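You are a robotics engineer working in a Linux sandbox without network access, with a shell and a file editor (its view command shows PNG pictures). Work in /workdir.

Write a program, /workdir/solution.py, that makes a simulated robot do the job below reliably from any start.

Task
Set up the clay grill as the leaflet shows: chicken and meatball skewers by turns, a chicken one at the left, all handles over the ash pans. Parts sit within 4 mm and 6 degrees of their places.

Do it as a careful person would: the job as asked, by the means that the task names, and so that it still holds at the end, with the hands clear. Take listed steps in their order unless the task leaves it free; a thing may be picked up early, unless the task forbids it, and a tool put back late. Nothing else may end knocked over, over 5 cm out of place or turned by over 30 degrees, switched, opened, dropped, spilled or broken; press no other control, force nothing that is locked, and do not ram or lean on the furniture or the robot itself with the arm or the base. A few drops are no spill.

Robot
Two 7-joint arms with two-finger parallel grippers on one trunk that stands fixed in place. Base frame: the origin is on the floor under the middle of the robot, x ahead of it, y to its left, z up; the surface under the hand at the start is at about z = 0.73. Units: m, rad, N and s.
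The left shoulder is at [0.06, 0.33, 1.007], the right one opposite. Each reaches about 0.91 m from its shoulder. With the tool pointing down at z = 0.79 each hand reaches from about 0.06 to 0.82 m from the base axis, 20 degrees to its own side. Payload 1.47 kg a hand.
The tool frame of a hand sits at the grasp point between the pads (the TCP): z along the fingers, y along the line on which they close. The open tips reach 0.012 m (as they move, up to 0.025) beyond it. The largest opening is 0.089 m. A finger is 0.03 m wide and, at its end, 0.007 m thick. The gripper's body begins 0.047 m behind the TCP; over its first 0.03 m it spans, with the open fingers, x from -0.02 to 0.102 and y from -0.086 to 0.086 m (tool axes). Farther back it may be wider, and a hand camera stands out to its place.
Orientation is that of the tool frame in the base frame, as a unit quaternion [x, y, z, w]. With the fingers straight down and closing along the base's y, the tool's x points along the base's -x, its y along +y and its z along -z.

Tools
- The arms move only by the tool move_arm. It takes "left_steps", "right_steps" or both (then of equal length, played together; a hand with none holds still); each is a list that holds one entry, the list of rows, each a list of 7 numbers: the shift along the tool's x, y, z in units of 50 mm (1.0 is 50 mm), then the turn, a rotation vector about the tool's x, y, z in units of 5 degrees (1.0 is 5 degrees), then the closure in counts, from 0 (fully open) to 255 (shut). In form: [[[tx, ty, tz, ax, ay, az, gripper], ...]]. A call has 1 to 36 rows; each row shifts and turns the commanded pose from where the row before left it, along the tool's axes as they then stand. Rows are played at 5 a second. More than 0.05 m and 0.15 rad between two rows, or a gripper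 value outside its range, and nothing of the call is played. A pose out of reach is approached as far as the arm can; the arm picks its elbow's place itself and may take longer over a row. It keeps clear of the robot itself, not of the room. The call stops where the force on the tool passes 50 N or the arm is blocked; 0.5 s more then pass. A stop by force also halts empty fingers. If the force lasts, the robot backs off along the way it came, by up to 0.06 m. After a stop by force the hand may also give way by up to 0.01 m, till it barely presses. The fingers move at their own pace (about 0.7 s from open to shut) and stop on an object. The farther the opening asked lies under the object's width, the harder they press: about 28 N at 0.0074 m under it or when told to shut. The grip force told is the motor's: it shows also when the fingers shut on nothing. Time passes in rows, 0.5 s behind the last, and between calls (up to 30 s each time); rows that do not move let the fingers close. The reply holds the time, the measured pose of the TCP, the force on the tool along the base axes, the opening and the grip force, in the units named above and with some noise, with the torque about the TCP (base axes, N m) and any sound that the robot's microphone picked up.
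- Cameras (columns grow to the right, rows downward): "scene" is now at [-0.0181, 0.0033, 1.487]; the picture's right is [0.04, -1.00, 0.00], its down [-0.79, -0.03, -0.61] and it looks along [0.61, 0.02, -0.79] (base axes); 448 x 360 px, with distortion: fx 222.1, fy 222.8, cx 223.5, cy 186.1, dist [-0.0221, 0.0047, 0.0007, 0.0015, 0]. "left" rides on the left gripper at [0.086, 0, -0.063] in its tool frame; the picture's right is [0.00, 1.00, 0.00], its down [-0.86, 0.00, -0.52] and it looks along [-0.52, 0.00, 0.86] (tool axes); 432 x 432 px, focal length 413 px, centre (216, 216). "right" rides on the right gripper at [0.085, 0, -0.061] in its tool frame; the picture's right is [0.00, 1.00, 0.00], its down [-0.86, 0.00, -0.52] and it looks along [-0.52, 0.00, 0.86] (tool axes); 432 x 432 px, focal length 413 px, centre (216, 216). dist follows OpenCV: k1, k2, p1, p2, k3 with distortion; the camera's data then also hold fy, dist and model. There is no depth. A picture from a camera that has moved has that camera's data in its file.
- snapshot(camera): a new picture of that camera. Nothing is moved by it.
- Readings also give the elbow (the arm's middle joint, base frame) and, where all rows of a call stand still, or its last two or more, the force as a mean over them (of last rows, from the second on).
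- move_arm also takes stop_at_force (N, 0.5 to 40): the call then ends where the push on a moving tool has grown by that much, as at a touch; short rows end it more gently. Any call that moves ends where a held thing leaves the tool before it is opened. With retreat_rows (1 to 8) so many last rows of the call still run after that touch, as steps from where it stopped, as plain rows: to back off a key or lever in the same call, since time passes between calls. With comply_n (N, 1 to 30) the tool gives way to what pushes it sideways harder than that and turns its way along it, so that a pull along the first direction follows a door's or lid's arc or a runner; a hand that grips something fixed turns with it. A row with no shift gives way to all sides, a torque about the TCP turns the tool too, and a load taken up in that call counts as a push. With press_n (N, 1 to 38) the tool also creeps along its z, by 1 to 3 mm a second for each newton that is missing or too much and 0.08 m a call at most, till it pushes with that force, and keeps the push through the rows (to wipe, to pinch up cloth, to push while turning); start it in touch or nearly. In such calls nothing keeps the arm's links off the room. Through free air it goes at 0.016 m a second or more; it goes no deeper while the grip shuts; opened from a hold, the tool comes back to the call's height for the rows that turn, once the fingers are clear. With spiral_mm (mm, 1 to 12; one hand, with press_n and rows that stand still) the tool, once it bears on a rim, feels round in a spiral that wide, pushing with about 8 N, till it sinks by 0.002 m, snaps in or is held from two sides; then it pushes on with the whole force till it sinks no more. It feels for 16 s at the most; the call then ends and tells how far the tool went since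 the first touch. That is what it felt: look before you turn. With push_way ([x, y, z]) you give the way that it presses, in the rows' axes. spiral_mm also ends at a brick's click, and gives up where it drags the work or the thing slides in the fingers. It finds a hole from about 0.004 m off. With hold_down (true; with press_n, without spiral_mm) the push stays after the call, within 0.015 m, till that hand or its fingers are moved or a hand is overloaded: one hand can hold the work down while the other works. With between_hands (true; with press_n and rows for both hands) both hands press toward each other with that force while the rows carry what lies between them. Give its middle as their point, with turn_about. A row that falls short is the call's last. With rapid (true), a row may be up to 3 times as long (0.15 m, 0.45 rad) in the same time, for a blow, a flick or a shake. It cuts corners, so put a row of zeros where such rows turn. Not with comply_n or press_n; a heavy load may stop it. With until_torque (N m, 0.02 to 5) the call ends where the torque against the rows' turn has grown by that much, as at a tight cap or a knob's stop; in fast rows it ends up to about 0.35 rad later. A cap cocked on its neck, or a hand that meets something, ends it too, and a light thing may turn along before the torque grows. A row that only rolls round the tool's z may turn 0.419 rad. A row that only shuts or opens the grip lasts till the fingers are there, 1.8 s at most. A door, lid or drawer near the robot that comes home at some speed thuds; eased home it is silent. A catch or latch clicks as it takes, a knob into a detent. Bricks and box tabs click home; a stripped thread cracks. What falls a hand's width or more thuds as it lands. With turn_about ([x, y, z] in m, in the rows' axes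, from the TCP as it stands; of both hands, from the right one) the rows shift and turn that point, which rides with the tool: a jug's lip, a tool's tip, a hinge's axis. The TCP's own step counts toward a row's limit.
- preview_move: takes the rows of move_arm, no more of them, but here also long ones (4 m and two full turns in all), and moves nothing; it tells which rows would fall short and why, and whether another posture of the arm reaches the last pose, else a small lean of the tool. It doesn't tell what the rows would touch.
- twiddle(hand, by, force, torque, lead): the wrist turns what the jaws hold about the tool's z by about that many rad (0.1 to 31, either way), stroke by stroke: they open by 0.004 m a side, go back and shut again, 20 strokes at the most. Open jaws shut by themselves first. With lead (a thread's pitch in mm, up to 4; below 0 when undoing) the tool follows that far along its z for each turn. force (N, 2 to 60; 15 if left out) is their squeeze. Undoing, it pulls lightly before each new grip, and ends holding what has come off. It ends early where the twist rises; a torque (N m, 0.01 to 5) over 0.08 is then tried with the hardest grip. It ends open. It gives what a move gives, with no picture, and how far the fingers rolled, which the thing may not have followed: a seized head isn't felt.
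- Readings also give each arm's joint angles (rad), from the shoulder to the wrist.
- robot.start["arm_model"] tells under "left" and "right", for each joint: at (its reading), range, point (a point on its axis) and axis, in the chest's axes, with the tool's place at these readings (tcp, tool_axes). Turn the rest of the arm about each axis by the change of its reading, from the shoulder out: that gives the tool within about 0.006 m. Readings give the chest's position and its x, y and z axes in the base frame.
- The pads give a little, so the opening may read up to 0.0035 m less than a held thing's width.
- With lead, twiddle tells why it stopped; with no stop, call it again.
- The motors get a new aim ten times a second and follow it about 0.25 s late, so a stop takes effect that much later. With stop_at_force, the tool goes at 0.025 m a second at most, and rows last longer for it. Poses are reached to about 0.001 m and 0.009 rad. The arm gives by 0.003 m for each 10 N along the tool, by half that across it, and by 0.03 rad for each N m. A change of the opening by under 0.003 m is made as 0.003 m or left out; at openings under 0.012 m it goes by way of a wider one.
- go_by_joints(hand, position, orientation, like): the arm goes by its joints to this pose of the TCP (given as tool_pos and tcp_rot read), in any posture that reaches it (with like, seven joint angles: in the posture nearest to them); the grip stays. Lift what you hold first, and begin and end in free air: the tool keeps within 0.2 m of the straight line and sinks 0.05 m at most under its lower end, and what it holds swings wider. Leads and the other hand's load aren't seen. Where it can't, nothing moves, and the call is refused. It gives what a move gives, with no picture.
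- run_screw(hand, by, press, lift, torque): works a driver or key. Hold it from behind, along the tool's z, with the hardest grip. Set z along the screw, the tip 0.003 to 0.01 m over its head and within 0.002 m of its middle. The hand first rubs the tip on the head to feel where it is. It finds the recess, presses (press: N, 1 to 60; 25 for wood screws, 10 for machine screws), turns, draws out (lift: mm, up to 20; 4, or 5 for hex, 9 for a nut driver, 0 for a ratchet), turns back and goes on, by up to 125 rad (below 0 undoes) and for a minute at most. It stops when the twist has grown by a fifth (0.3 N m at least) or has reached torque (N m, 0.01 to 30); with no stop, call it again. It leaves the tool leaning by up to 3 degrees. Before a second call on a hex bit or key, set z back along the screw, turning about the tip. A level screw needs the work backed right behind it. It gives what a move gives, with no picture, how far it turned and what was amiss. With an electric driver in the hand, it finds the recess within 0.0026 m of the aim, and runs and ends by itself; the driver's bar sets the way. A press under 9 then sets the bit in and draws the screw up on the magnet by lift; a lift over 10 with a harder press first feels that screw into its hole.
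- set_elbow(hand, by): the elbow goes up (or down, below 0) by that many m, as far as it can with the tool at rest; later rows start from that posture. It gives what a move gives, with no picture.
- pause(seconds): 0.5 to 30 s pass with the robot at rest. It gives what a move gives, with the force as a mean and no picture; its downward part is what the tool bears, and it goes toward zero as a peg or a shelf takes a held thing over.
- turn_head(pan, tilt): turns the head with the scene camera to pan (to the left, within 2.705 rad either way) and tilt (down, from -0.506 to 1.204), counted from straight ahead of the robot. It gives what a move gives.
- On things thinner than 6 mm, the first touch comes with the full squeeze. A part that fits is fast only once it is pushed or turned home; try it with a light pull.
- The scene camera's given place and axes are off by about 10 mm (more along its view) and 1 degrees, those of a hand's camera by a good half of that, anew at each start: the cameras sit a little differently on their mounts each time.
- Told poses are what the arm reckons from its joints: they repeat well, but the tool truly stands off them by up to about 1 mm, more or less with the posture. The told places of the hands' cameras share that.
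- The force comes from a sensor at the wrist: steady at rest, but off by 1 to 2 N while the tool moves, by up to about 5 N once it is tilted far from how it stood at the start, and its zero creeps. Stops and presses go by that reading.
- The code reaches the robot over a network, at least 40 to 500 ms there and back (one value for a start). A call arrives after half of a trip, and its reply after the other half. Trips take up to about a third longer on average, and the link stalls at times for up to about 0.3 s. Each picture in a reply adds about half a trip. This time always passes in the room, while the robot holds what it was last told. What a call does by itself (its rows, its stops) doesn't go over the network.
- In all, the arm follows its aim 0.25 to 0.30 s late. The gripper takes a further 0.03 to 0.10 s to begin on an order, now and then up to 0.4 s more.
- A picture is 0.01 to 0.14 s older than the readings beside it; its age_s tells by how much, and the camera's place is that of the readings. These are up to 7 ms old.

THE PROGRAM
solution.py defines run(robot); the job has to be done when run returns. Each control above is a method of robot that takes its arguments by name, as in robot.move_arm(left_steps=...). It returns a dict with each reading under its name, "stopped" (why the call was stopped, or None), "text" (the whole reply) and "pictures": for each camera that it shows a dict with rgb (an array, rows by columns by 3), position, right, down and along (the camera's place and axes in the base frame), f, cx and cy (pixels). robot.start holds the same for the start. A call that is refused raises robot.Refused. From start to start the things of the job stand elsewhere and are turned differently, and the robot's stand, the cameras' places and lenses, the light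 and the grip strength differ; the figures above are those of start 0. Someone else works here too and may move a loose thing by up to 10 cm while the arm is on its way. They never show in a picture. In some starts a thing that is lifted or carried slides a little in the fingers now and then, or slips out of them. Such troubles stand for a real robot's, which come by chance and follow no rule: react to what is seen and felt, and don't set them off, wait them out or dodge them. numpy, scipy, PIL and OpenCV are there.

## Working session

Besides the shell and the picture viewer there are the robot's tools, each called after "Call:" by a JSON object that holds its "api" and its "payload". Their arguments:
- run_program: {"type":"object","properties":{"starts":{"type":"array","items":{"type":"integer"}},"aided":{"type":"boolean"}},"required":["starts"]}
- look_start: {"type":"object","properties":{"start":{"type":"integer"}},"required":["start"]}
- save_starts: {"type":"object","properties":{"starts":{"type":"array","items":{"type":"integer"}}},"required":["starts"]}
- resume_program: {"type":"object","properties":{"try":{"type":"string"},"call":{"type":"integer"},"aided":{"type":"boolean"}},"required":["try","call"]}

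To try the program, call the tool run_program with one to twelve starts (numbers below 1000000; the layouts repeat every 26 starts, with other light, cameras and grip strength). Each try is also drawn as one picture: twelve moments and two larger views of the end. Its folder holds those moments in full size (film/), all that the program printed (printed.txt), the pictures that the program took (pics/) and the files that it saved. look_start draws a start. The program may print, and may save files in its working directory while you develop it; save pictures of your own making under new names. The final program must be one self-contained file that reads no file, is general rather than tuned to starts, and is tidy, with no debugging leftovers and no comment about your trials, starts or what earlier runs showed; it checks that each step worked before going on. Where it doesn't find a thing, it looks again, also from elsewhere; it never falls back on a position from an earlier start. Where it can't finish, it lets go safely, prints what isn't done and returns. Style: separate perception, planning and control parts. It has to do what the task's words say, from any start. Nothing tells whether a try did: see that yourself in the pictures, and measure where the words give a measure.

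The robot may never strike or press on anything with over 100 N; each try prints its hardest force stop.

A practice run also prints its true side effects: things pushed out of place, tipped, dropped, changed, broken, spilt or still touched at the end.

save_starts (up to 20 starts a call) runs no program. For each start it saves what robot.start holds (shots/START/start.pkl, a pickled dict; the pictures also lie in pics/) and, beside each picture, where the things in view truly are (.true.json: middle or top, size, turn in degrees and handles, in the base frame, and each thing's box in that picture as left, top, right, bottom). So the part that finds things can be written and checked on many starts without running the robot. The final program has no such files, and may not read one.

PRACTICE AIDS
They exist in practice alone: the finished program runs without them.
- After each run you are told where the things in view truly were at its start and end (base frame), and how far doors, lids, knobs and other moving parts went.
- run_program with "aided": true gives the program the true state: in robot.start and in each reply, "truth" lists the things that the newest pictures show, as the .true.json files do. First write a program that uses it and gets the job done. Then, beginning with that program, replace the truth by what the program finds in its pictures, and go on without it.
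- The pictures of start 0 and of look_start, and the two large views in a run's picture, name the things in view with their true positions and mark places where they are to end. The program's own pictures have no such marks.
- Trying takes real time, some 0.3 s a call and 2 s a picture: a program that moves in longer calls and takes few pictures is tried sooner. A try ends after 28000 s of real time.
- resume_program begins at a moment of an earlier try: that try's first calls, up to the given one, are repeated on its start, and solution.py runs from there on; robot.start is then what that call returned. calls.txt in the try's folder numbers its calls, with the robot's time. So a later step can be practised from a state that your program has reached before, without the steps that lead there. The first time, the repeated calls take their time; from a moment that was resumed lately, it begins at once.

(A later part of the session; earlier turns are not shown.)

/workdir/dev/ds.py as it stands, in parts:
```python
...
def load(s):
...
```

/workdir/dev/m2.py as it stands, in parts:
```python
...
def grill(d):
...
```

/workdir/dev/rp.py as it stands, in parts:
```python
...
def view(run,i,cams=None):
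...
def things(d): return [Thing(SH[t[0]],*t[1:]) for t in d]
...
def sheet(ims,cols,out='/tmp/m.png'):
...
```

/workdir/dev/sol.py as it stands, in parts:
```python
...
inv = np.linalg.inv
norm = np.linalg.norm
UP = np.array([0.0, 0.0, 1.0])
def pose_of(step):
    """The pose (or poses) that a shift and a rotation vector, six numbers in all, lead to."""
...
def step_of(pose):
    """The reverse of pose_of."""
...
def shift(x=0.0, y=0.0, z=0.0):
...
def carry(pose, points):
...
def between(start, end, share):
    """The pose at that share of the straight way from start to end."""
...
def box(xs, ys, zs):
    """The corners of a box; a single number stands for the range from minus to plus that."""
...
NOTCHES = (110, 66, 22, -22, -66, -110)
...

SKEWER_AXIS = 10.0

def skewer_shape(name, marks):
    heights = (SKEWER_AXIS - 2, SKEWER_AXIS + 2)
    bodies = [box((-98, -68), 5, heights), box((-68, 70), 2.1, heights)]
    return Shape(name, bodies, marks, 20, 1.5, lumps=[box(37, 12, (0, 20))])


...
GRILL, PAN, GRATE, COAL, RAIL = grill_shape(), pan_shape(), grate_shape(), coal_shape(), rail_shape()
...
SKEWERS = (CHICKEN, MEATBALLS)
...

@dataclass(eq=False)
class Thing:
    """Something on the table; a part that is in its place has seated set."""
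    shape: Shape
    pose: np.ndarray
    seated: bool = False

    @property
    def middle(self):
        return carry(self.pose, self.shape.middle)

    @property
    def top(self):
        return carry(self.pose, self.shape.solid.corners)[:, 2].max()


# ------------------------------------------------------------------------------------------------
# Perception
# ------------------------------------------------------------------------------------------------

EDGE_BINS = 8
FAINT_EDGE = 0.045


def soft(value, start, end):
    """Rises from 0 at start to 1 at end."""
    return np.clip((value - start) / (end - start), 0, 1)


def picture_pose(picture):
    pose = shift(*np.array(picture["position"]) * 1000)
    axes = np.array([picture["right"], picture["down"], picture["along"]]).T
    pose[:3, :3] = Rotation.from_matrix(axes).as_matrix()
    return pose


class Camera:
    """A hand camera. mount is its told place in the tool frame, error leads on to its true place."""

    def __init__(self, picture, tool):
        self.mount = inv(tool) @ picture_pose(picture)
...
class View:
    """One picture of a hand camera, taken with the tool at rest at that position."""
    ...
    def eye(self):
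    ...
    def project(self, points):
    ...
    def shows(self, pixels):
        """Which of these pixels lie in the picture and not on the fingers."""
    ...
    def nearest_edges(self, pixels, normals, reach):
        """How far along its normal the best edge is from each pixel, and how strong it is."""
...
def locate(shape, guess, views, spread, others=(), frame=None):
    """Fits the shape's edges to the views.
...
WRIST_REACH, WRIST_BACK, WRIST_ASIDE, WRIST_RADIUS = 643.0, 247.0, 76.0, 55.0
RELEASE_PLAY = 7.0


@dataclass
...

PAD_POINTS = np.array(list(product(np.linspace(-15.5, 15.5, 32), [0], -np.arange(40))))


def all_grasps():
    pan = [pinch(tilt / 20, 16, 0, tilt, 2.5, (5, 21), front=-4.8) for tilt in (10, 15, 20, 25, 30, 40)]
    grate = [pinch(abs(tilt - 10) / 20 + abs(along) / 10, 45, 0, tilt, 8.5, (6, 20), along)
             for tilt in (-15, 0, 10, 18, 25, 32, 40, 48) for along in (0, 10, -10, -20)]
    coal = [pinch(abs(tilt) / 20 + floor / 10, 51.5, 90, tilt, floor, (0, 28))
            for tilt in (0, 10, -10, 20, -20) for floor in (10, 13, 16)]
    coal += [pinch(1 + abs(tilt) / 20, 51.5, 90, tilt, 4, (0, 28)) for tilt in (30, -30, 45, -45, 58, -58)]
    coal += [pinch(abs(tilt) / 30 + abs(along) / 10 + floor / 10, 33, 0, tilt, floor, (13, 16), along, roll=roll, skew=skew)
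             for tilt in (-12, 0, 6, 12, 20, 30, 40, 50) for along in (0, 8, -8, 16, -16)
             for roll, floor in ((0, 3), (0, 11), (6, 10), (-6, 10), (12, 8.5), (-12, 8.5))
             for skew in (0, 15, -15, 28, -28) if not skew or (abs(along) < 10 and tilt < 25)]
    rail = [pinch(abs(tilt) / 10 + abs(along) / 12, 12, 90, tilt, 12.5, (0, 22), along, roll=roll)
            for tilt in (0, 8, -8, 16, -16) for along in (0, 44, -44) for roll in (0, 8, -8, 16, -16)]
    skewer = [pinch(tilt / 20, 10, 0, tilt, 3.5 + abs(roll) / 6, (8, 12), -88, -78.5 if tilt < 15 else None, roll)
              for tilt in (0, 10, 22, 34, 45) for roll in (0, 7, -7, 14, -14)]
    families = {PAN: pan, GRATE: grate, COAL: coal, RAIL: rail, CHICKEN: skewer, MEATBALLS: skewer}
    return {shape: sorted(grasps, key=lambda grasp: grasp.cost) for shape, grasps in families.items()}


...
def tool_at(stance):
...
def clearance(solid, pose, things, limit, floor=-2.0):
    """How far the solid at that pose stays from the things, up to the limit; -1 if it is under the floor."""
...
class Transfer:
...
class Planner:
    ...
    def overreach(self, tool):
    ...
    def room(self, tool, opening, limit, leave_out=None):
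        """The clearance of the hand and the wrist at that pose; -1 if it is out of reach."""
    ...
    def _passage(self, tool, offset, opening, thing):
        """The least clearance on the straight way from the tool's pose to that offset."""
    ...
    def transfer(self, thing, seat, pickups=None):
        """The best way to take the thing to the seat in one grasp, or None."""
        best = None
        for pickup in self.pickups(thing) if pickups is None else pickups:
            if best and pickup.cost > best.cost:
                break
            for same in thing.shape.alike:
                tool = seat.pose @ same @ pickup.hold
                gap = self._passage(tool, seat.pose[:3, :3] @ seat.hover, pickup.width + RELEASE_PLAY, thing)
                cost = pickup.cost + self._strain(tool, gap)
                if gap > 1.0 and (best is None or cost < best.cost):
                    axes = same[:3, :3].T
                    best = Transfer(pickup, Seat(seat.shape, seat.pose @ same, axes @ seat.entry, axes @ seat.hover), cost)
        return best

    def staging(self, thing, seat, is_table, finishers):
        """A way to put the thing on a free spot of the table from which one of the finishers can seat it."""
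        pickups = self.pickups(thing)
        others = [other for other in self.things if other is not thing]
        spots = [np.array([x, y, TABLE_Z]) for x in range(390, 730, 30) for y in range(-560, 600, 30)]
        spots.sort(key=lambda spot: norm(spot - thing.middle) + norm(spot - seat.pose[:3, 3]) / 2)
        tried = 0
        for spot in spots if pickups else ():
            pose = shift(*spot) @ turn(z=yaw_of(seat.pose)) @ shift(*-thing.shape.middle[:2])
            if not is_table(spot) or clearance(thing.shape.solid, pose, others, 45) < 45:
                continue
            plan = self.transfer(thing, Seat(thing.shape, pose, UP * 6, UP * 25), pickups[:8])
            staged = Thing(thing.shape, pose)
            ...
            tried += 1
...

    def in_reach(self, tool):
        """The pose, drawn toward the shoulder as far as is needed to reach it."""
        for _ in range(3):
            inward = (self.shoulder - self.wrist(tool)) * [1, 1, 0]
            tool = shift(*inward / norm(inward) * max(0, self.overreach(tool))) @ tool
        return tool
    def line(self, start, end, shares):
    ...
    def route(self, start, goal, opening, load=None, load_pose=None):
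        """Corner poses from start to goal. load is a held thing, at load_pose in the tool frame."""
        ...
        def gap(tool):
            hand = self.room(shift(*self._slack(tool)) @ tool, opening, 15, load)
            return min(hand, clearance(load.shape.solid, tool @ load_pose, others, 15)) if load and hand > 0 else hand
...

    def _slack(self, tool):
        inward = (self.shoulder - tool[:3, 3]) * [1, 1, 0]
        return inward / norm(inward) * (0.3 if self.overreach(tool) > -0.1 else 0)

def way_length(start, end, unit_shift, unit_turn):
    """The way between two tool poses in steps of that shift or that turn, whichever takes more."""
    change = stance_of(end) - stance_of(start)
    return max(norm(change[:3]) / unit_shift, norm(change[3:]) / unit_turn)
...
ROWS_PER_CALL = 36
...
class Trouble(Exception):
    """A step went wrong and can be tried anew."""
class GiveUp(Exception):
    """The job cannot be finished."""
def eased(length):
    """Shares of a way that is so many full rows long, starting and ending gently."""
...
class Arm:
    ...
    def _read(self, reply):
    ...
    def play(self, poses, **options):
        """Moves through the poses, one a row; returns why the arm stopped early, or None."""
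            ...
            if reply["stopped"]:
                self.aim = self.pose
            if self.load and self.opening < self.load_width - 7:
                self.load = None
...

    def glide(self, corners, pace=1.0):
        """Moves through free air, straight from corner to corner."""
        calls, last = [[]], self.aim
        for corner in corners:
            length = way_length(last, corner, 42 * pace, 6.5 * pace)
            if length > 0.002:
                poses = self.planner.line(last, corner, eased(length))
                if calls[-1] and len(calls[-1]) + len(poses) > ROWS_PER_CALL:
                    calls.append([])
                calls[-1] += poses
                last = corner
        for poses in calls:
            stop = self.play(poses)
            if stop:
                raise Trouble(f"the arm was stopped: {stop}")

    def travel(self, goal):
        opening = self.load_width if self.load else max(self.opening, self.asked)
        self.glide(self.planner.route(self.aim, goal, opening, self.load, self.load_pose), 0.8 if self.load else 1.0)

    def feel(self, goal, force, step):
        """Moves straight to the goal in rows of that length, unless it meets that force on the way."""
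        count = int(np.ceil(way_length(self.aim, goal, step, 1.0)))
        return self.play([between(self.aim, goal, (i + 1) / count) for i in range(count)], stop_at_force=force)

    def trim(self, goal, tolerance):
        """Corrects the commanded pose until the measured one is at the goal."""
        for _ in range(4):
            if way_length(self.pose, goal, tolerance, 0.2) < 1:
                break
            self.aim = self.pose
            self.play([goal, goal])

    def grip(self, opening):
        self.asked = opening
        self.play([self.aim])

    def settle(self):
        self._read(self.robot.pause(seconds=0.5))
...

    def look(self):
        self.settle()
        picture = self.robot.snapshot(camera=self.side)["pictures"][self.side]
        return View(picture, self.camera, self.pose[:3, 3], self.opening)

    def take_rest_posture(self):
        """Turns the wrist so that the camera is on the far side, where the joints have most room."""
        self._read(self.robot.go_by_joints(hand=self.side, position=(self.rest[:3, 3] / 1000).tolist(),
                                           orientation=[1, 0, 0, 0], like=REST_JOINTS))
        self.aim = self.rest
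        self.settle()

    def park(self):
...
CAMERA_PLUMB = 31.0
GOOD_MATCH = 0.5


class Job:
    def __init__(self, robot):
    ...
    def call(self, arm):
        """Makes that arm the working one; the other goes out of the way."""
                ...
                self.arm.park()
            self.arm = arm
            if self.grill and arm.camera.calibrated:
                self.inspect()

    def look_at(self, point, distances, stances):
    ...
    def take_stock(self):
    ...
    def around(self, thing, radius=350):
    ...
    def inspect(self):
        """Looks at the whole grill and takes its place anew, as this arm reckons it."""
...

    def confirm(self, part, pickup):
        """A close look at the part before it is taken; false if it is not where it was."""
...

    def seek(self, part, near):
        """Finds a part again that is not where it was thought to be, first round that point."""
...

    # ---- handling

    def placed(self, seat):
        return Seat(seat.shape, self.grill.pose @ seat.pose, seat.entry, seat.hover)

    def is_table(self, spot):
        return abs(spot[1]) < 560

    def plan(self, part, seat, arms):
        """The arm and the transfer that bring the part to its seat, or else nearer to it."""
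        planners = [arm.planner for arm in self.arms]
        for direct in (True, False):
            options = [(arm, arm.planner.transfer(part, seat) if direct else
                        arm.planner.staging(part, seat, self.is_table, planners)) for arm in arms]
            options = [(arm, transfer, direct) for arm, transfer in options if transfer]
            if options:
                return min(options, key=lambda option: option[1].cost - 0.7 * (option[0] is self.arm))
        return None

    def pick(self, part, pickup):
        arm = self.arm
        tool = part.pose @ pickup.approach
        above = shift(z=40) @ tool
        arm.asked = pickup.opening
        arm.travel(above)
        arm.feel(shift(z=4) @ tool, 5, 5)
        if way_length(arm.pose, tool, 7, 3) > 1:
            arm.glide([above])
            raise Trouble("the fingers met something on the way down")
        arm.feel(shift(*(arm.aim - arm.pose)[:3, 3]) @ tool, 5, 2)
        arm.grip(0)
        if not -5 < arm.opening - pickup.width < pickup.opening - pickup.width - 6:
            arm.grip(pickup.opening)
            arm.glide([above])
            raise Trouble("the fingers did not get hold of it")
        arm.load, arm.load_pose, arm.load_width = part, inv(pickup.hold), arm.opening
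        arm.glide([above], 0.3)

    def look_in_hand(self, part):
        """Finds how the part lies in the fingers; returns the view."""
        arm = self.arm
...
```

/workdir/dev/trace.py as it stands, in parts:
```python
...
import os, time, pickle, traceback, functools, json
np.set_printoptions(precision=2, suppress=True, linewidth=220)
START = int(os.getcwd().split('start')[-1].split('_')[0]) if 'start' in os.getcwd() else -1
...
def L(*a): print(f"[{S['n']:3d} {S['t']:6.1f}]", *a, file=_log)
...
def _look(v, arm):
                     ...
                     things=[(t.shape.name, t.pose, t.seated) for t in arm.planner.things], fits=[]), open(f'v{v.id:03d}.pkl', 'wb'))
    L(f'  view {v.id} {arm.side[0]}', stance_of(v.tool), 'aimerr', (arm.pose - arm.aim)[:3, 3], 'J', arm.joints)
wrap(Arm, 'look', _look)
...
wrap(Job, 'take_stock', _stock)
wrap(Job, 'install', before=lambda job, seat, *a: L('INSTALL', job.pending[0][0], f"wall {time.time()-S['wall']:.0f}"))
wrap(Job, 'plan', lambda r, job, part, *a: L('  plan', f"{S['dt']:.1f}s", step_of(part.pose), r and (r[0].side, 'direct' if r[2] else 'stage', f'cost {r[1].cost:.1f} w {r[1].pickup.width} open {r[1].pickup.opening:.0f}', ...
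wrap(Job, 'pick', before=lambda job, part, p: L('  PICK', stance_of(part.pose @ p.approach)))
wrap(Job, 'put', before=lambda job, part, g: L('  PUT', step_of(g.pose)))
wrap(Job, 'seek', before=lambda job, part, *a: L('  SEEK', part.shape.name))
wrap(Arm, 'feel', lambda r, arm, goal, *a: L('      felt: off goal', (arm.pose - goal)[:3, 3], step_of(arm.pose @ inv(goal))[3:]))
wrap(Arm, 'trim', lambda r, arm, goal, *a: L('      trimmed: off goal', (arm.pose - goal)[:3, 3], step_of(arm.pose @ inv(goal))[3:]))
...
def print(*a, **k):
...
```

```bash
cd /workdir/dev && tail -10 /tmp/top.txt | head -6; python3 - <<'EOF'
from rp import *
import glob
np.set_printoptions(precision=1,suppress=True,linewidth=200)
o=pickle.load(open(sorted(glob.glob('../runs/*_start0/q.pkl'))[-1],'rb'))
for tag,a,p,j in o: print(tag[:3],*(f'{x:.1f}' for x in (p-a)[:3,3]),'|',*(f'{x:.1f}' for x in step_of(p@inv(a))[3:]),'|',*((j-o[0][3])*1000).round().astype(int))
EOF
```

```text
--
  PID USER      PR  NI    VIRT    RES    SHR S  %CPU  %MEM     TIME+ COMMAND
 2447 agent     20   0  424752 102448  53444 S   2.3   2.5   0:00.47 python3.13
 2455 agent     20   0  424752 102628  53632 S   2.2   2.5   0:00.45 python3.13
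    1 root      10 -10   67364  14836   9996 S   0.3   0.4   0:12.88 process_api
  440 root      20   0   20640  15032   5552 S   0.2   0.4   0:11.33 python3.13
sam 0.0 0.3 0.5 | -0.0 -0.0 0.1 | 0 0 0 0 0 0 0
sam 0.0 0.3 0.5 | -0.0 -0.0 0.1 | 0 0 0 0 0 0 0
sam -0.1 0.3 0.5 | -0.0 -0.0 0.1 | 0 0 0 0 0 0 0
qdo 0.0 0.3 0.8 | -0.0 -0.0 0.1 | 0 0 0 0 0 0 0
qdo 0.0 0.3 1.0 | -0.0 -0.0 0.1 | 0 0 0 0 0 0 0
qdo 0.0 0.3 1.2 | -0.0 -0.0 0.1 | 0 0 0 0 0 0 0
qdo 0.1 0.3 0.3 | -0.0 -0.0 0.1 | 0 2 0 0 0 -4 0
qdo 0.1 0.2 0.6 | -0.0 -0.0 0.1 | 0 2 0 2 0 -4 0
qdo 0.1 0.2 0.9 | -0.0 -0.0 0.1 | 0 2 0 2 0 -4 0
qdo 0.1 0.2 1.1 | -0.0 -0.0 0.1 | 0 2 0 2 0 -4 0
qdo 0.1 0.3 1.4 | -0.0 -0.0 0.1 | 0 2 0 2 0 -4 0
qdo 0.1 0.2 0.5 | -0.0 -0.0 0.1 | 0 4 0 2 0 -5 0
qdo 0.2 0.2 0.9 | -0.0 -0.0 0.1 | 0 4 0 2 0 -5 0
qdo 0.2 0.2 1.1 | -0.0 -0.0 0.1 | 0 4 0 2 0 -5 0
qdo 0.2 0.2 1.4 | -0.0 -0.0 0.1 | 0 4 0 2 0 -5 0
qdo 0.2 0.2 1.6 | -0.0 -0.0 0.1 | 0 4 0 2 0 -5 0
qdo 0.2 0.3 0.8 | 0.1 0.1 0.1 | 0 4 0 4 2 -7 0
qdo 0.3 0.2 1.2 | -0.0 -0.0 0.1 | 0 4 0 4 2 -7 0
qdo 0.3 0.2 1.5 | -0.0 -0.0 0.1 | 0 4 0 4 2 -7 0
res 0.3 0.2 1.5 | -0.0 -0.0 0.1 | 0 4 0 4 2 -7 0
qup 0.3 0.2 1.2 | -0.0 -0.0 0.1 | 0 4 0 4 2 -7 0
qup 0.3 0.2 1.0 | -0.0 -0.0 0.1 | 0 4 0 4 2 -7 0
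qup 0.3 0.2 0.8 | -0.0 -0.0 0.1 | 0 4 0 4 2 -7 0
qup 0.1 0.3 1.4 | -0.0 -0.0 0.1 | 0 4 0 2 0 -5 0
qup 0.1 0.3 1.0 | -0.0 -0.0 0.1 | 0 4 0 2 0 -5 0
qup 0.1 0.3 0.8 | -0.0 -0.0 0.1 | 0 4 0 2 0 -5 0
qup 0.1 0.3 0.5 | -0.0 -0.0 0.1 | 0 4 0 2 0 -5 0
qup 0.1 0.3 0.3 | -0.0 -0.0 0.1 | 0 4 0 2 0 -5 0
qup 0.0 0.2 1.2 | -0.0 -0.0 0.1 | 0 2 0 0 0 -4 0
qup 0.0 0.2 0.9 | -0.0 -0.0 0.1 | 0 2 0 0 0 -4 0
qup 0.0 0.2 0.6 | -0.0 -0.0 0.1 | 0 2 0 0 0 -4 0
qup 0.0 0.2 0.4 | -0.0 -0.0 0.1 | 0 2 0 0 0 -4 0
qup 0.0 0.2 0.1 | -0.0 -0.0 0.1 | 0 2 0 0 0 -4 0
qup 0.0 0.3 1.0 | -0.0 -0.0 0.1 | 0 0 0 0 0 0 0
qup 0.0 0.3 0.5 | -0.0 -0.0 0.1 | 0 0 0 0 0 0 0
qup 0.0 0.3 0.4 | -0.0 -0.0 0.1 | 0 0 0 0 0 0 0
res 0.0 0.3 0.4 | -0.0 -0.0 0.1 | 0 0 0 0 0 0 0
qx -0.3 0.3 0.4 | -0.0 -0.0 0.1 | 0 0 0 0 0 0 0
qx -0.6 0.3 0.4 | -0.0 -0.0 0.1 | 0 0 0 0 0 0 0
qx 0.2 0.3 0.3 | -0.0 -0.0 0.1 | -2 4 0 -5 0 2 -2
qx -0.2 0.1 0.4 | -0.0 -0.0 0.1 | -2 4 0 -5 0 2 -2
qx -0.5 0.2 0.4 | -0.0 -0.0 0.1 | -2 4 0 -5 0 2 -2
qx -0.2 -0.2 0.3 | -0.0 -0.0 0.1 | -2 7 0 -9 0 2 -2
qx -0.5 -0.1 0.4 | -0.0 -0.0 0.1 | -2 5 0 -9 0 2 -2
qx 0.4 0.3 0.6 | -0.0 -0.0 0.1 | -4 9 0 -12 2 3 -2
qx 0.1 0.1 0.7 | -0.0 -0.0 0.1 | -2 9 0 -12 0 3 -2
qx -0.2 0.1 0.7 | -0.0 -0.0 0.1 | -2 9 0 -12 0 3 -2
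qya -0.2 0.1 0.7 | -0.0 -0.0 0.2 | -2 9 0 -12 0 3 -2
qya -0.2 0.1 0.7 | -0.0 -0.0 0.3 | -2 9 0 -12 0 3 -2
qya -0.2 0.2 0.6 | -0.0 -0.0 -0.1 | -4 9 2 -12 0 3 -11
qya -0.2 0.1 0.6 | -0.0 -0.0 -0.0 | -4 9 2 -12 0 3 -11
qya -0.2 0.1 0.6 | -0.0 -0.0 0.1 | -4 9 2 -12 0 3 -11
qya -0.2 0.2 0.6 | -0.0 -0.0 0.2 | -4 9 2 -12 0 3 -11
qya -0.2 0.1 0.6 | -0.0 -0.0 0.3 | -4 9 2 -12 0 3 -11
qya -0.2 0.2 0.6 | -0.0 -0.0 -0.1 | -5 9 4 -12 0 3 -19
qya -0.2 0.1 0.6 | -0.0 -0.0 0.0 | -5 9 4 -12 0 3 -19
qya -0.2 0.1 0.6 | -0.0 -0.0 0.1 | -5 9 4 -12 0 3 -19
qpi -0.2 0.1 0.6 | 0.1 -0.0 0.1 | -5 9 4 -12 0 3 -19
qpi -0.2 0.1 0.6 | 0.2 -0.0 0.1 | -5 9 4 -12 0 3 -19
qpi 0.1 0.4 0.8 | -0.3 -0.1 0.1 | -9 5 5 -7 7 -4 -26
qpi -0.2 0.3 0.6 | -0.1 -0.0 0.1 | -9 5 5 -7 7 -4 -26
qpi -0.2 0.3 0.6 | 0.0 -0.0 0.1 | -9 5 5 -7 7 -4 -26
qpi -0.2 0.3 0.6 | 0.1 -0.0 0.1 | -9 5 5 -7 7 -4 -26
qpi -0.2 0.3 0.6 | 0.2 -0.0 0.1 | -9 5 5 -7 7 -4 -26
qpi -0.1 0.5 0.8 | -0.3 -0.1 0.1 | -14 2 7 0 14 -10 -33
qpi -0.2 0.4 0.6 | -0.2 -0.1 0.1 | -14 2 7 0 14 -10 -32
qpi -0.2 0.4 0.6 | -0.1 -0.1 0.1 | -14 2 7 0 14 -10 -32
qbi 0.2 -0.5 0.7 | -0.0 -0.0 0.2 | 0 -2 2 -7 -2 9 2
qbi -0.1 -0.4 0.0 | -0.0 -0.0 0.1 | -2 -5 4 -9 -2 14 2
qbi -0.1 -0.3 0.5 | -0.0 -0.0 0.1 | -2 -9 4 -14 -2 21 2
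qbi 0.1 -0.3 0.5 | -0.0 -0.0 0.1 | -2 -12 4 -17 -2 28 2
qbi 0.2 -0.3 0.8 | -0.0 -0.0 0.1 | -2 -14 4 -24 -4 37 3
qbi 0.1 -0.3 0.8 | -0.0 -0.0 0.1 | -2 -17 4 -28 -4 45 3
qbi 0.0 -0.3 0.5 | -0.0 -0.0 0.1 | -4 -19 4 -33 -4 52 3
qbi 0.1 -0.4 0.6 | -0.0 -0.0 0.1 | -4 -23 5 -38 -4 59 3
```

```bash
cd /workdir/dev
python3 rp.py 009_start1 2 1.6 27 28 31 32
```

```text
(no output)
```

View /tmp/m.png

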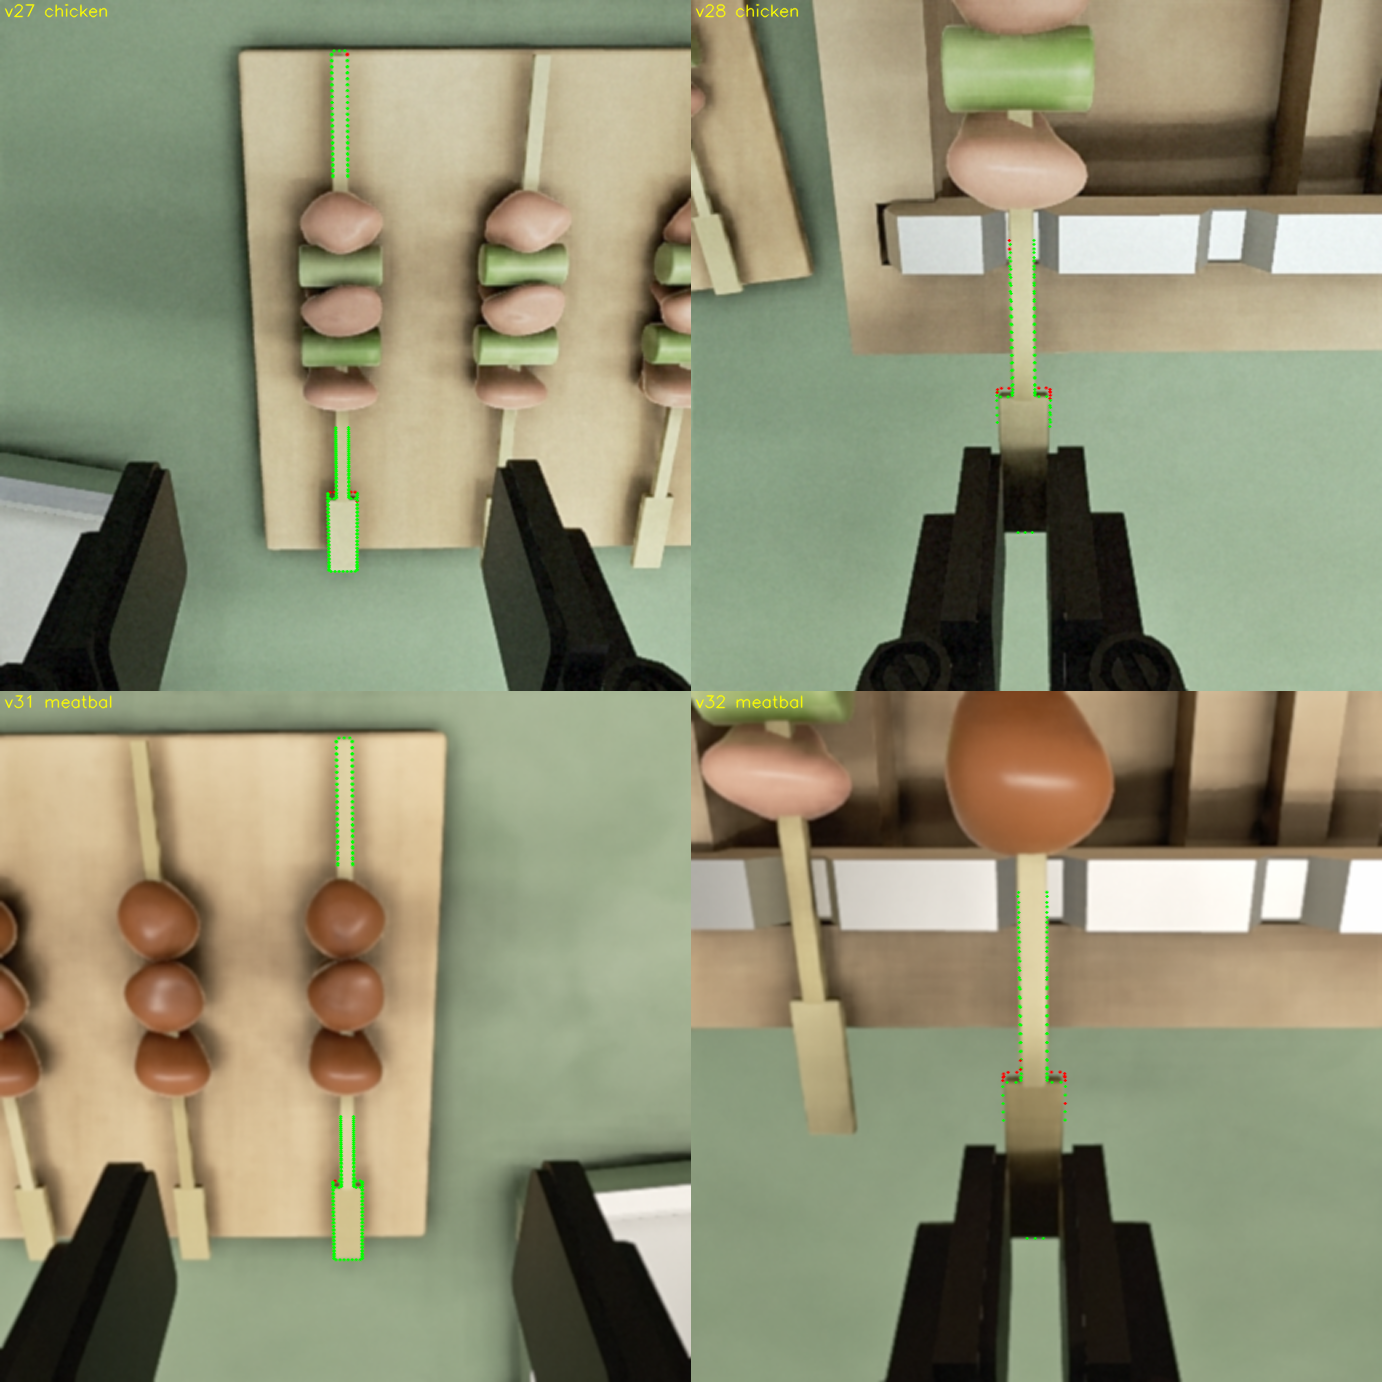

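```bash
cd /workdir/dev && cat > m6.py <<'EOF'
from rp import *
from scipy.optimize import minimize
run='009_start1'
V={i:view(run,i) for i in (25,27,28,29,31,32,33)}
P={i:V[i].d['fits'][-1]['pose'] for i in V}
G={28:(27,tool_at([531.3,374.4,769.4,0.54-.26,-9.99,3.09-.12])),32:(31,tool_at([543.5,-281.8,768.7,.74-.05,-9.97-.11,4.23+.37]))}
def edges(p):
    hw,x0,x1,sw,tip,ht,ax=p; E=[]
    def seg(a,b,n): E.extend((np.array(a)+(np.array(b)-a)*t,np.array(b)-a) for t in (np.arange(n)+.5)/n)
    z=ax+ht
    for s in(1,-1):
        seg([x0+1,s*hw,z],[x1-1,s*hw,z],20); seg([x1+3,s*sw,z],[-42,s*sw,z],15); seg([44,s*sw,z],[tip-1,s*sw,z],15)
        seg([x1,s*(sw+.6),z],[x1,s*(hw-.4),z],5)
    seg([x0,-hw+1,z],[x0,hw-1,z],10); seg([tip,-sw+.5,z],[tip,sw-.5,z],4)
    return np.array([e[0] for e in E]),np.array([e[1]/norm(e[1]) for e in E])
def poses(u):
    o={}
    for k,i in enumerate((25,27,31)): o[i]=P[i]@pose_of([u[3*k],u[3*k+1],0,0,0,u[3*k+2]])
    for k,(i,(j,T)) in enumerate(G.items()):
        o[i]=V[i].tool@pose_of([0,u[9+2*k],0,0,0,u[10+2*k]])@inv(T)@o[j]
    return o
p0=np.array([4.7,-98,-69,2,70,2,10.]); x=np.r_[p0,np.zeros(13)]
for reach in(8,6,4,3,2,2):
    pts,d=edges(x[:7]); data=[]
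    for i,T in poses(x[7:]).items():
        v=V[i]; px=v.project(carry(T,pts)); al=v.project(carry(T,pts+d))-px; n=al[:,::-1]*[1,-1]/norm(al,axis=1)[:,None]
        m,st=v.nearest_edges(px,n,reach if i in G else min(reach,3)); ok=v.shows(px)&(st>.04); data.append((i,ok,px+m[:,None]*n,n))
    def f(x):
        pts,_=edges(x[:7]); o=poses(x[7:])
        return np.concatenate([((V[i].project(carry(o[i],pts))-q)*n).sum(1)[ok] for i,ok,q,n in data]+[(x[:7]-p0)*[.1,.1,.1,.1,3,5,.1]])
    r=least_squares(f,x,loss='soft_l1',f_scale=.5); x=r.x
    print(x[:7],x[7:],np.abs(r.fun).mean())
EOF
python3 m6.py | tail -2
```

```text
[  4.9  -99.92 -69.97   2.06  70.     2.     8.17] [ 0.34 -0.02 -0.    0.14 -0.03  0.    1.08 -0.01 -0.01  0.86 -0.04 -0.51 -0.36] 0.1921077026557056
[  4.9  -99.85 -69.95   2.06  70.     2.     8.23] [ 0.32 -0.02  0.    0.13 -0.02  0.01  1.1  -0.01 -0.01  0.89 -0.12 -0.52 -0.35] 0.19066940399061277
```

```bash
cd /workdir && python3 - <<'EOF'
p='src/b_shapes.py'; s=open(p).read()
s=s.replace("SKEWER_AXIS = 10.0","SKEWER_AXIS = 8.6")
s=s.replace("bodies = [box((-98, -68), 5, heights), box((-68, 70), 2.1, heights)]","bodies = [box((-100, -70), 4.9, heights), box((-70, 70), 2.05, heights)]")
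open(p,'w').write(s)

p='src/d_planning.py'; s=open(p).read()
a=s.index('@dataclass\nclass Seat'); b=s.index('@dataclass\nclass Grasp')
s=s[:a]+'''@dataclass
class Seat:
    """A part's place, and the poses through which it gets there.

    The first two poses of way are in free air, the last is the place. push is the force that ends the way.
    """
    name: str
    shape: Shape
    way: list
    push: float

    @property
    def pose(self):
        return self.way[-1]

    @property
    def way_out(self):
        return (self.way[0] - self.pose)[:3, 3]

    def moved(self, before, after=np.eye(4)):
        return Seat(self.name, self.shape, [before @ pose @ after for pose in self.way], self.push)


def leaflet_steps():
    """The seats in the grill's frame, in the leaflet's order."""
    def seat(name, shape, place, push, *offsets):
        way = [shift(*place) @ pose_of(np.r_[offset, np.zeros(6 - len(offset))]) for offset in (*offsets, ())]
        return Seat(name, shape, way, push)

    def pan(name, side):
        return seat(name, PAN, (-75, 67 * side, 36.4), 8, (-148, 0, 0), (-132, 0, 0), (-6, 0, 0))

    def grate(name, side):
        """The front edge goes in first; the walls then guide the grate past the rim and the divider."""
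        return seat(name, GRATE, (0, 67 * side, 60), 10, (0, 0, 74), (2.5, -5 * side, 68, 0, -8),
                    (2.5, -5 * side, 57, 0, -8), (-1, -5 * side, 55, 0, -8), (-1, -5 * side, 42, 0, -8),
                    (0, 0.7 * side, 24), (0, 0.7 * side, 9), (0, 0, 4))

    def rail(name, side):
        """The left end slides along the wall into its pocket, then the right end follows."""
        return seat(name, RAIL, (46 * side, 0, 105), 10, (0, 0, 28), (-3 * side, -17, 21, -2.6),
                    (-3 * side, -17, 9.5, -2.6), (0.8 * side, -17, 9.5, -2.6), (0.8 * side, 0.5, 9.5, -2.6),
                    (0.6 * side, 0.5, 3.5))

    steps = [pan("left ash pan", 1), pan("right ash pan", -1), grate("right fire grate", -1), grate("left fire grate", 1)]
    lanes = [side * (67 + y) for side in (1, -1) for y in (0, 40.3, -40.3)]
    steps += [seat(f"charcoal stick {i + 1}", COAL, (0, y, 66), 5, (0, 0, 62), (0, 0, 22), (0, 0, 5))
              for i, y in enumerate(lanes)]
    steps += [rail("rear rail", 1), rail("front rail", -1)]
    for first, shape in enumerate(SKEWERS):
        steps += [seat(f"{shape.name} in notch {i + 1}", shape, (0, NOTCHES[i], 121 - SKEWER_AXIS), 3,
                       (0, 0, 30), (0, 0, 15), (0, 0, 5)) for i in range(first, 6, 2)]
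    return steps


def table_seat(shape, pose):
    return Seat("free spot", shape, [shift(z=height) @ pose for height in (30, 14, 5, 0)], 4)


'''+s[b:]
s=s.replace('''                gap = self._passage(tool, seat.pose[:3, :3] @ seat.hover, pickup.width + RELEASE_PLAY, thing)''','''                gap = self._passage(tool, seat.way_out, pickup.width + RELEASE_PLAY, thing)''')
s=s.replace('''                    axes = same[:3, :3].T
                    best = Transfer(pickup, Seat(seat.shape, seat.pose @ same, axes @ seat.entry, axes @ seat.hover), cost)
''','''                    best = Transfer(pickup, seat.moved(np.eye(4), same), cost)
''')
s=s.replace("Seat(thing.shape, pose, UP * 6, UP * 25)","table_seat(thing.shape, pose)")
s=s.replace("def staging(self, thing, seat, is_table, finishers):","def staging(self, thing, seat, finishers):")
s=s.replace("if not is_table(spot) or clearance(","if clearance(")
s=s.replace("for y in range(-560, 600, 30)]","for y in range(-510, 540, 30)]")
s=s.replace("-88, -78.5 if","-89, -79 if").replace("3.5 + abs(roll) / 6, (8, 12)","3 + abs(roll) / 6, (6.6, 10.6)")
s=s.replace('''PAD_POINTS = np.array(list(product(np.linspace(-15.5, 15.5, 32), [0], -np.arange(40))))


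''','')
s=s.replace("RELEASE_PLAY = 7.0\n","RELEASE_PLAY = 7.0\nPAD_POINTS = np.array(list(product(np.linspace(-15.5, 15.5, 32), [0], -np.arange(40))))\n")
s=s.replace('''            hand = self.room(shift(*self._slack(tool)) @ tool, opening, 15, load)''','''            hand = self.room(self.in_reach(tool, 0.3), opening, 15, load)''')
s=s.replace('''    def in_reach(self, tool):
        """The pose, drawn toward the shoulder as far as is needed to reach it."""''','''    def in_reach(self, tool, spare=0.0):
        """The pose, drawn toward the shoulder as far as is needed to reach it."""''')
s=s.replace("max(0, self.overreach(tool))) @ tool","max(0, self.overreach(tool) + spare)) @ tool")
a=s.index('\n    def _slack'); b=s.index('\n\ndef way_length')
s=s[:a]+s[b:]
open(p,'w').write(s)

p='src/e_control.py'; s=open(p).read()
a=s.index('    def glide('); b=s.index('    def grip(')
s=s[:a]+'''    def glide(self, corners, pace=1.0):
        """Moves through free air, straight from corner to corner."""
        calls, last = [[]], self.aim
        for corner in corners:
            length = way_length(last, corner, 42 * pace, 6.5 * pace)
            if length > 0.002:
                poses = self.planner.line(last, corner, eased(length)) if length > 0.35 else [corner]
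                if calls[-1] and len(calls[-1]) + len(poses) > ROWS_PER_CALL:
                    calls.append([])
                calls[-1] += poses
                last = corner
        for poses in calls:
            stop = self.play(poses)
            if stop:
                raise Trouble(f"the arm was stopped: {stop}")
        self.aim = between(self.aim, self.pose, 0.6)

    def travel(self, goal):
        opening = self.load_width if self.load else max(self.opening, self.asked)
        self.glide(self.planner.route(self.aim, goal, opening, self.load, self.load_pose), 0.8 if self.load else 1.0)

    def feel(self, corners, force):
        """Moves slowly from corner to corner, the last stretch most gently; true if it met that force.

        No row is shorter than 2.4 mm: the arm leaves out steps of less than a millimetre a tick.
        """
        poses, last = [], self.aim
        for corner in corners:
            if corner is corners[-1]:
                count = max(1, int(way_length(last, corner, 2.4, 1.0)))
            else:
                count = int(np.ceil(way_length(last, corner, 5.0, 2.5)))
            poses += [between(last, corner, (i + 1) / count) for i in range(count)]
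            last = corner
        return self.play(poses, stop_at_force=force) is not None

'''+s[b:]
a=s.index('    def settle('); b=s.index('    def take_rest_posture(')
s=s[:a]+'''    def look(self):
        self._read(self.robot.pause(seconds=0.5))
        picture = self.robot.snapshot(camera=self.side)["pictures"][self.side]
        view = View(picture, self.camera, self.pose[:3, 3], self.opening)
        self.pose = view.tool
        self.aim = between(self.aim, self.pose, 0.8)
        return view

'''+s[b:]
s=s.replace('''        self.aim = self.rest
        self.settle()
''','''        self.aim = self.pose
''')
open(p,'w').write(s)

p='src/f_job.py'; s=open(p).read()
s=s.replace('''            self.arm = arm
            if self.grill and arm.camera.calibrated:
                self.inspect()
''','''            self.arm = arm
''')
a=s.index('    def confirm('); b=s.index('    def seek(')
s=s[:a]+s[b:]
a=s.index('    # ---- handling')
s=s[:a]+'''    # ---- handling

    def plan(self, part, seat):
        """The arm and the transfer that bring the part to its seat, or else nearer to it."""
        planners = [arm.planner for arm in self.arms]
        seat = seat.moved(self.grill.pose)
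        for direct in (True, False):
            options = [(arm, arm.planner.transfer(part, seat) if direct else arm.planner.staging(part, seat, planners))
                       for arm in self.arms]
            options = [(arm, transfer, direct) for arm, transfer in options if transfer]
            if options:
                return min(options, key=lambda option: option[1].cost - 0.7 * (option[0] is self.arm))
        raise GiveUp(f"no way to take hold of a {part.shape.name}")

    def pick(self, part, pickup, lift):
        arm = self.arm
        arm.asked = pickup.opening
        arm.travel(shift(z=LOOK_HEIGHT) @ part.pose @ pickup.approach)
        fit = locate(part.shape, part.pose, [arm.look()], (2, 2, 0, 0, 0, 1), self.around(part))
        if fit.match < GOOD_MATCH:
            raise Trouble("it is not where it was")
        part.pose = fit.pose
        tool = part.pose @ pickup.approach
        arm.glide([shift(z=32) @ tool])
        arm.feel([shift(z=5) @ tool, tool], 5)
        if way_length(arm.pose, tool, 2.5, 2) > 1:
            arm.glide([shift(z=LOOK_HEIGHT) @ tool])
            raise Trouble("the fingers met something on the way down")
        hold = inv(part.pose) @ arm.pose @ inv(pickup.approach) @ pickup.hold
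        arm.grip(0)
        if not -5 < arm.opening - pickup.width < pickup.opening - pickup.width - 6:
            arm.grip(pickup.opening)
            arm.glide([shift(z=LOOK_HEIGHT) @ tool])
            raise Trouble("the fingers did not get hold of it")
        offset = step_of(inv(pickup.hold) @ hold) * [1, 0, 1, 0, 1, 0]
        arm.load, arm.load_pose, arm.load_width = part, inv(pickup.hold @ pose_of(offset)), arm.opening
        arm.glide([shift(*lift) @ arm.aim], 0.3)

    def look_in_hand(self, part):
        """Finds how the part lies in the fingers; returns the view."""
        arm = self.arm
        view = arm.look()
        for spread in ((1.5, 0.5, 1.5, 0.3, 2, 0.3), (8, 0.5, 8, 0.3, 12, 0.3)):
            fit = locate(part.shape, view.tool @ arm.load_pose, [view], spread, frame=view.tool @ shift(z=15))
            if fit.match > GOOD_MATCH:
                arm.load_pose = inv(view.tool) @ fit.pose
                break
        part.pose = view.tool @ arm.load_pose
        return view

    def aim_at_grill(self, view, part, goal):
        """The goal, with the grill's place taken from the same view as the held part's."""
        blinds = [part] + [thing for thing in self.things if thing.seated]
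        fit = locate(GRILL, self.grill.pose, [view], (1.2, 1.2, 0, 0, 0, 0.15), blinds)
        if fit.match < GOOD_MATCH:
            return goal
        return goal.moved(fit.pose @ inv(self.grill.pose))

    def put(self, part, goal, on_grill):
        arm = self.arm
        for _ in range(3):
            arm.travel(goal.way[0] @ inv(arm.load_pose))
            view = self.look_in_hand(part)
            aimed = self.aim_at_grill(view, part, goal) if on_grill else goal
            *way, home = (pose @ inv(arm.load_pose) for pose in aimed.way)
            out = goal.way_out / norm(goal.way_out)
            arm.glide([way[1]], 0.5)
            arm.feel([*way[2:], shift(*-OVERSHOOT * out) @ home], goal.push)
            if (arm.pose - home)[:3, 3] @ out < 2.5:
                break
            arm.glide([shift(*out * ((way[0] - arm.pose)[:3, 3] @ out)) @ arm.aim], 0.4)
        else:
            raise Trouble("it does not go in")
        part.pose = arm.pose @ arm.load_pose
        opening, arm.load = arm.load_width + RELEASE_PLAY + 1, None
        arm.grip(opening)
        arm.glide([shift(*out * min(norm(goal.way_out), 62)) @ arm.aim], 0.4)

    def check(self, part, seat):
        """Looks whether the part sits in its place."""
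        view = self.inspect()
        goal = min((self.grill.pose @ seat.pose @ same for same in part.shape.alike), key=lambda p: norm(p - part.pose))
        spread = (3, 0.7, 0.3, 0, 0, 0.3) if part.shape is PAN else (3, 3, 1.5, 1.5, 1.5, 2)
        fit = locate(part.shape, goal, [view], spread, self.around(part))
        part.pose = fit.pose
        off = step_of(inv(goal @ shift(*part.shape.middle)) @ fit.pose @ shift(*part.shape.middle))
        REPORT(part, fit, off)
        return True

    def install(self, seat):
        loose = [thing for thing in self.things if thing.shape is seat.shape and not thing.seated]
        side = seat.pose[1, 3] if abs(seat.pose[1, 3]) > 1 and seat.shape not in SKEWERS else 0
        part = min(loose, key=lambda t: -np.sign(side) * t.middle[1] if side else -abs(t.middle[1] - self.grill.middle[1]))
        for _ in range(8):
            try:
                arm, transfer, direct = self.plan(part, seat)
                self.call(arm)
                self.pick(part, transfer.pickup, UP * LOOK_HEIGHT)
                self.put(part, transfer.goal, direct)
                if direct and self.check(part, seat):
                    part.seated = True
                    return
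            except Trouble as trouble:
                print(f"{part.shape.name}: {trouble}")
                if self.arm.load:
                    raise GiveUp("stuck")
                self.seek(part, self.arm.pose[:3, 3])
        raise GiveUp(f"a {part.shape.name} does not go into its place")

    def run(self):
        try:
            self.take_stock()
            while self.pending:
                self.install(self.pending[0])
                self.pending.pop(0)
        except GiveUp as reason:
            print(f"Stopped: {reason}. Not done: {', '.join(seat.name for seat in self.pending)}.")
        self.arm.park()


def REPORT(*a):
    pass


def run(robot):
    Job(robot).run()
'''
s=s.replace("GOOD_MATCH = 0.5\n","GOOD_MATCH = 0.5\nLOOK_HEIGHT = 45.0\nOVERSHOOT = 0.7\n")
open(p,'w').write(s)

p='dev/trace.py'; s=open(p).read()
s=s.replace("job.pending[0][0]","seat.name")
s=s.replace("lambda job, part, p: L('  PICK'","lambda job, part, p, *a: L('  PICK'").replace("lambda job, part, g: L('  PUT'","lambda job, part, g, *a: L('  PUT'")
s=s.replace("lambda r, arm, goal, *a: L('      felt: off goal', (arm.pose - goal)[:3, 3], step_of(arm.pose @ inv(goal))[3:])","lambda r, arm, c, *a: L('      felt', 'TOUCH' if r else '', (arm.pose - c[-1])[:3, 3], step_of(arm.pose @ inv(c[-1]))[3:], 'F', arm.force)")
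s=''.join(l for l in s.splitlines(True) if "'trim'" not in l)
s=s.replace("np.set_printoptions(precision=2, suppress=True, linewidth=220)","np.set_printoptions(linewidth=220, formatter={'float': lambda x: f'{x:.1f}'})")
s=s.replace("'J', arm.joints","'J', *(f'{j:.2f}' for j in arm.joints)")
open(p,'w').write(s)
EOF
cd dev && python3 build.py trace.py && python3 -c "
import sol
for s in sol.leaflet_steps()[2:3]+sol.leaflet_steps()[10:11]:
    for p in s.way: print(s.name, sol.carry(p,s.shape.solid.corners[[0,7]]).round(1).tolist())
"
```

```text
right fire grate [[-51.5, -126.5, 134.0], [-40.0, -7.5, 140.0]]
right fire grate [[-48.5, -121.5, 120.8], [-37.9, -2.5, 128.4]]
right fire grate [[-48.5, -121.5, 109.8], [-37.9, -2.5, 117.4]]
right fire grate [[-52.0, -121.5, 107.8], [-41.4, -2.5, 115.4]]
right fire grate [[-52.0, -121.5, 94.8], [-41.4, -2.5, 102.4]]
right fire grate [[-51.5, -127.2, 84.0], [-40.0, -8.2, 90.0]]
right fire grate [[-51.5, -127.2, 69.0], [-40.0, -8.2, 75.0]]
right fire grate [[-51.5, -126.5, 64.0], [-40.0, -7.5, 70.0]]
right fire grate [[-51.5, -126.5, 60.0], [-40.0, -7.5, 66.0]]
rear rail [[40.0, -140.0, 133.0], [52.0, 140.0, 147.0]]
rear rail [[37.0, -156.9, 132.4], [49.0, 123.5, 133.6]]
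rear rail [[37.0, -156.9, 120.9], [49.0, 123.5, 122.1]]
rear rail [[40.8, -156.9, 120.9], [52.8, 123.5, 122.1]]
rear rail [[40.8, -139.4, 120.9], [52.8, 141.0, 122.1]]
rear rail [[40.6, -139.5, 108.5], [52.6, 140.5, 122.5]]
rear rail [[40.0, -140.0, 105.0], [52.0, 140.0, 119.0]]
```

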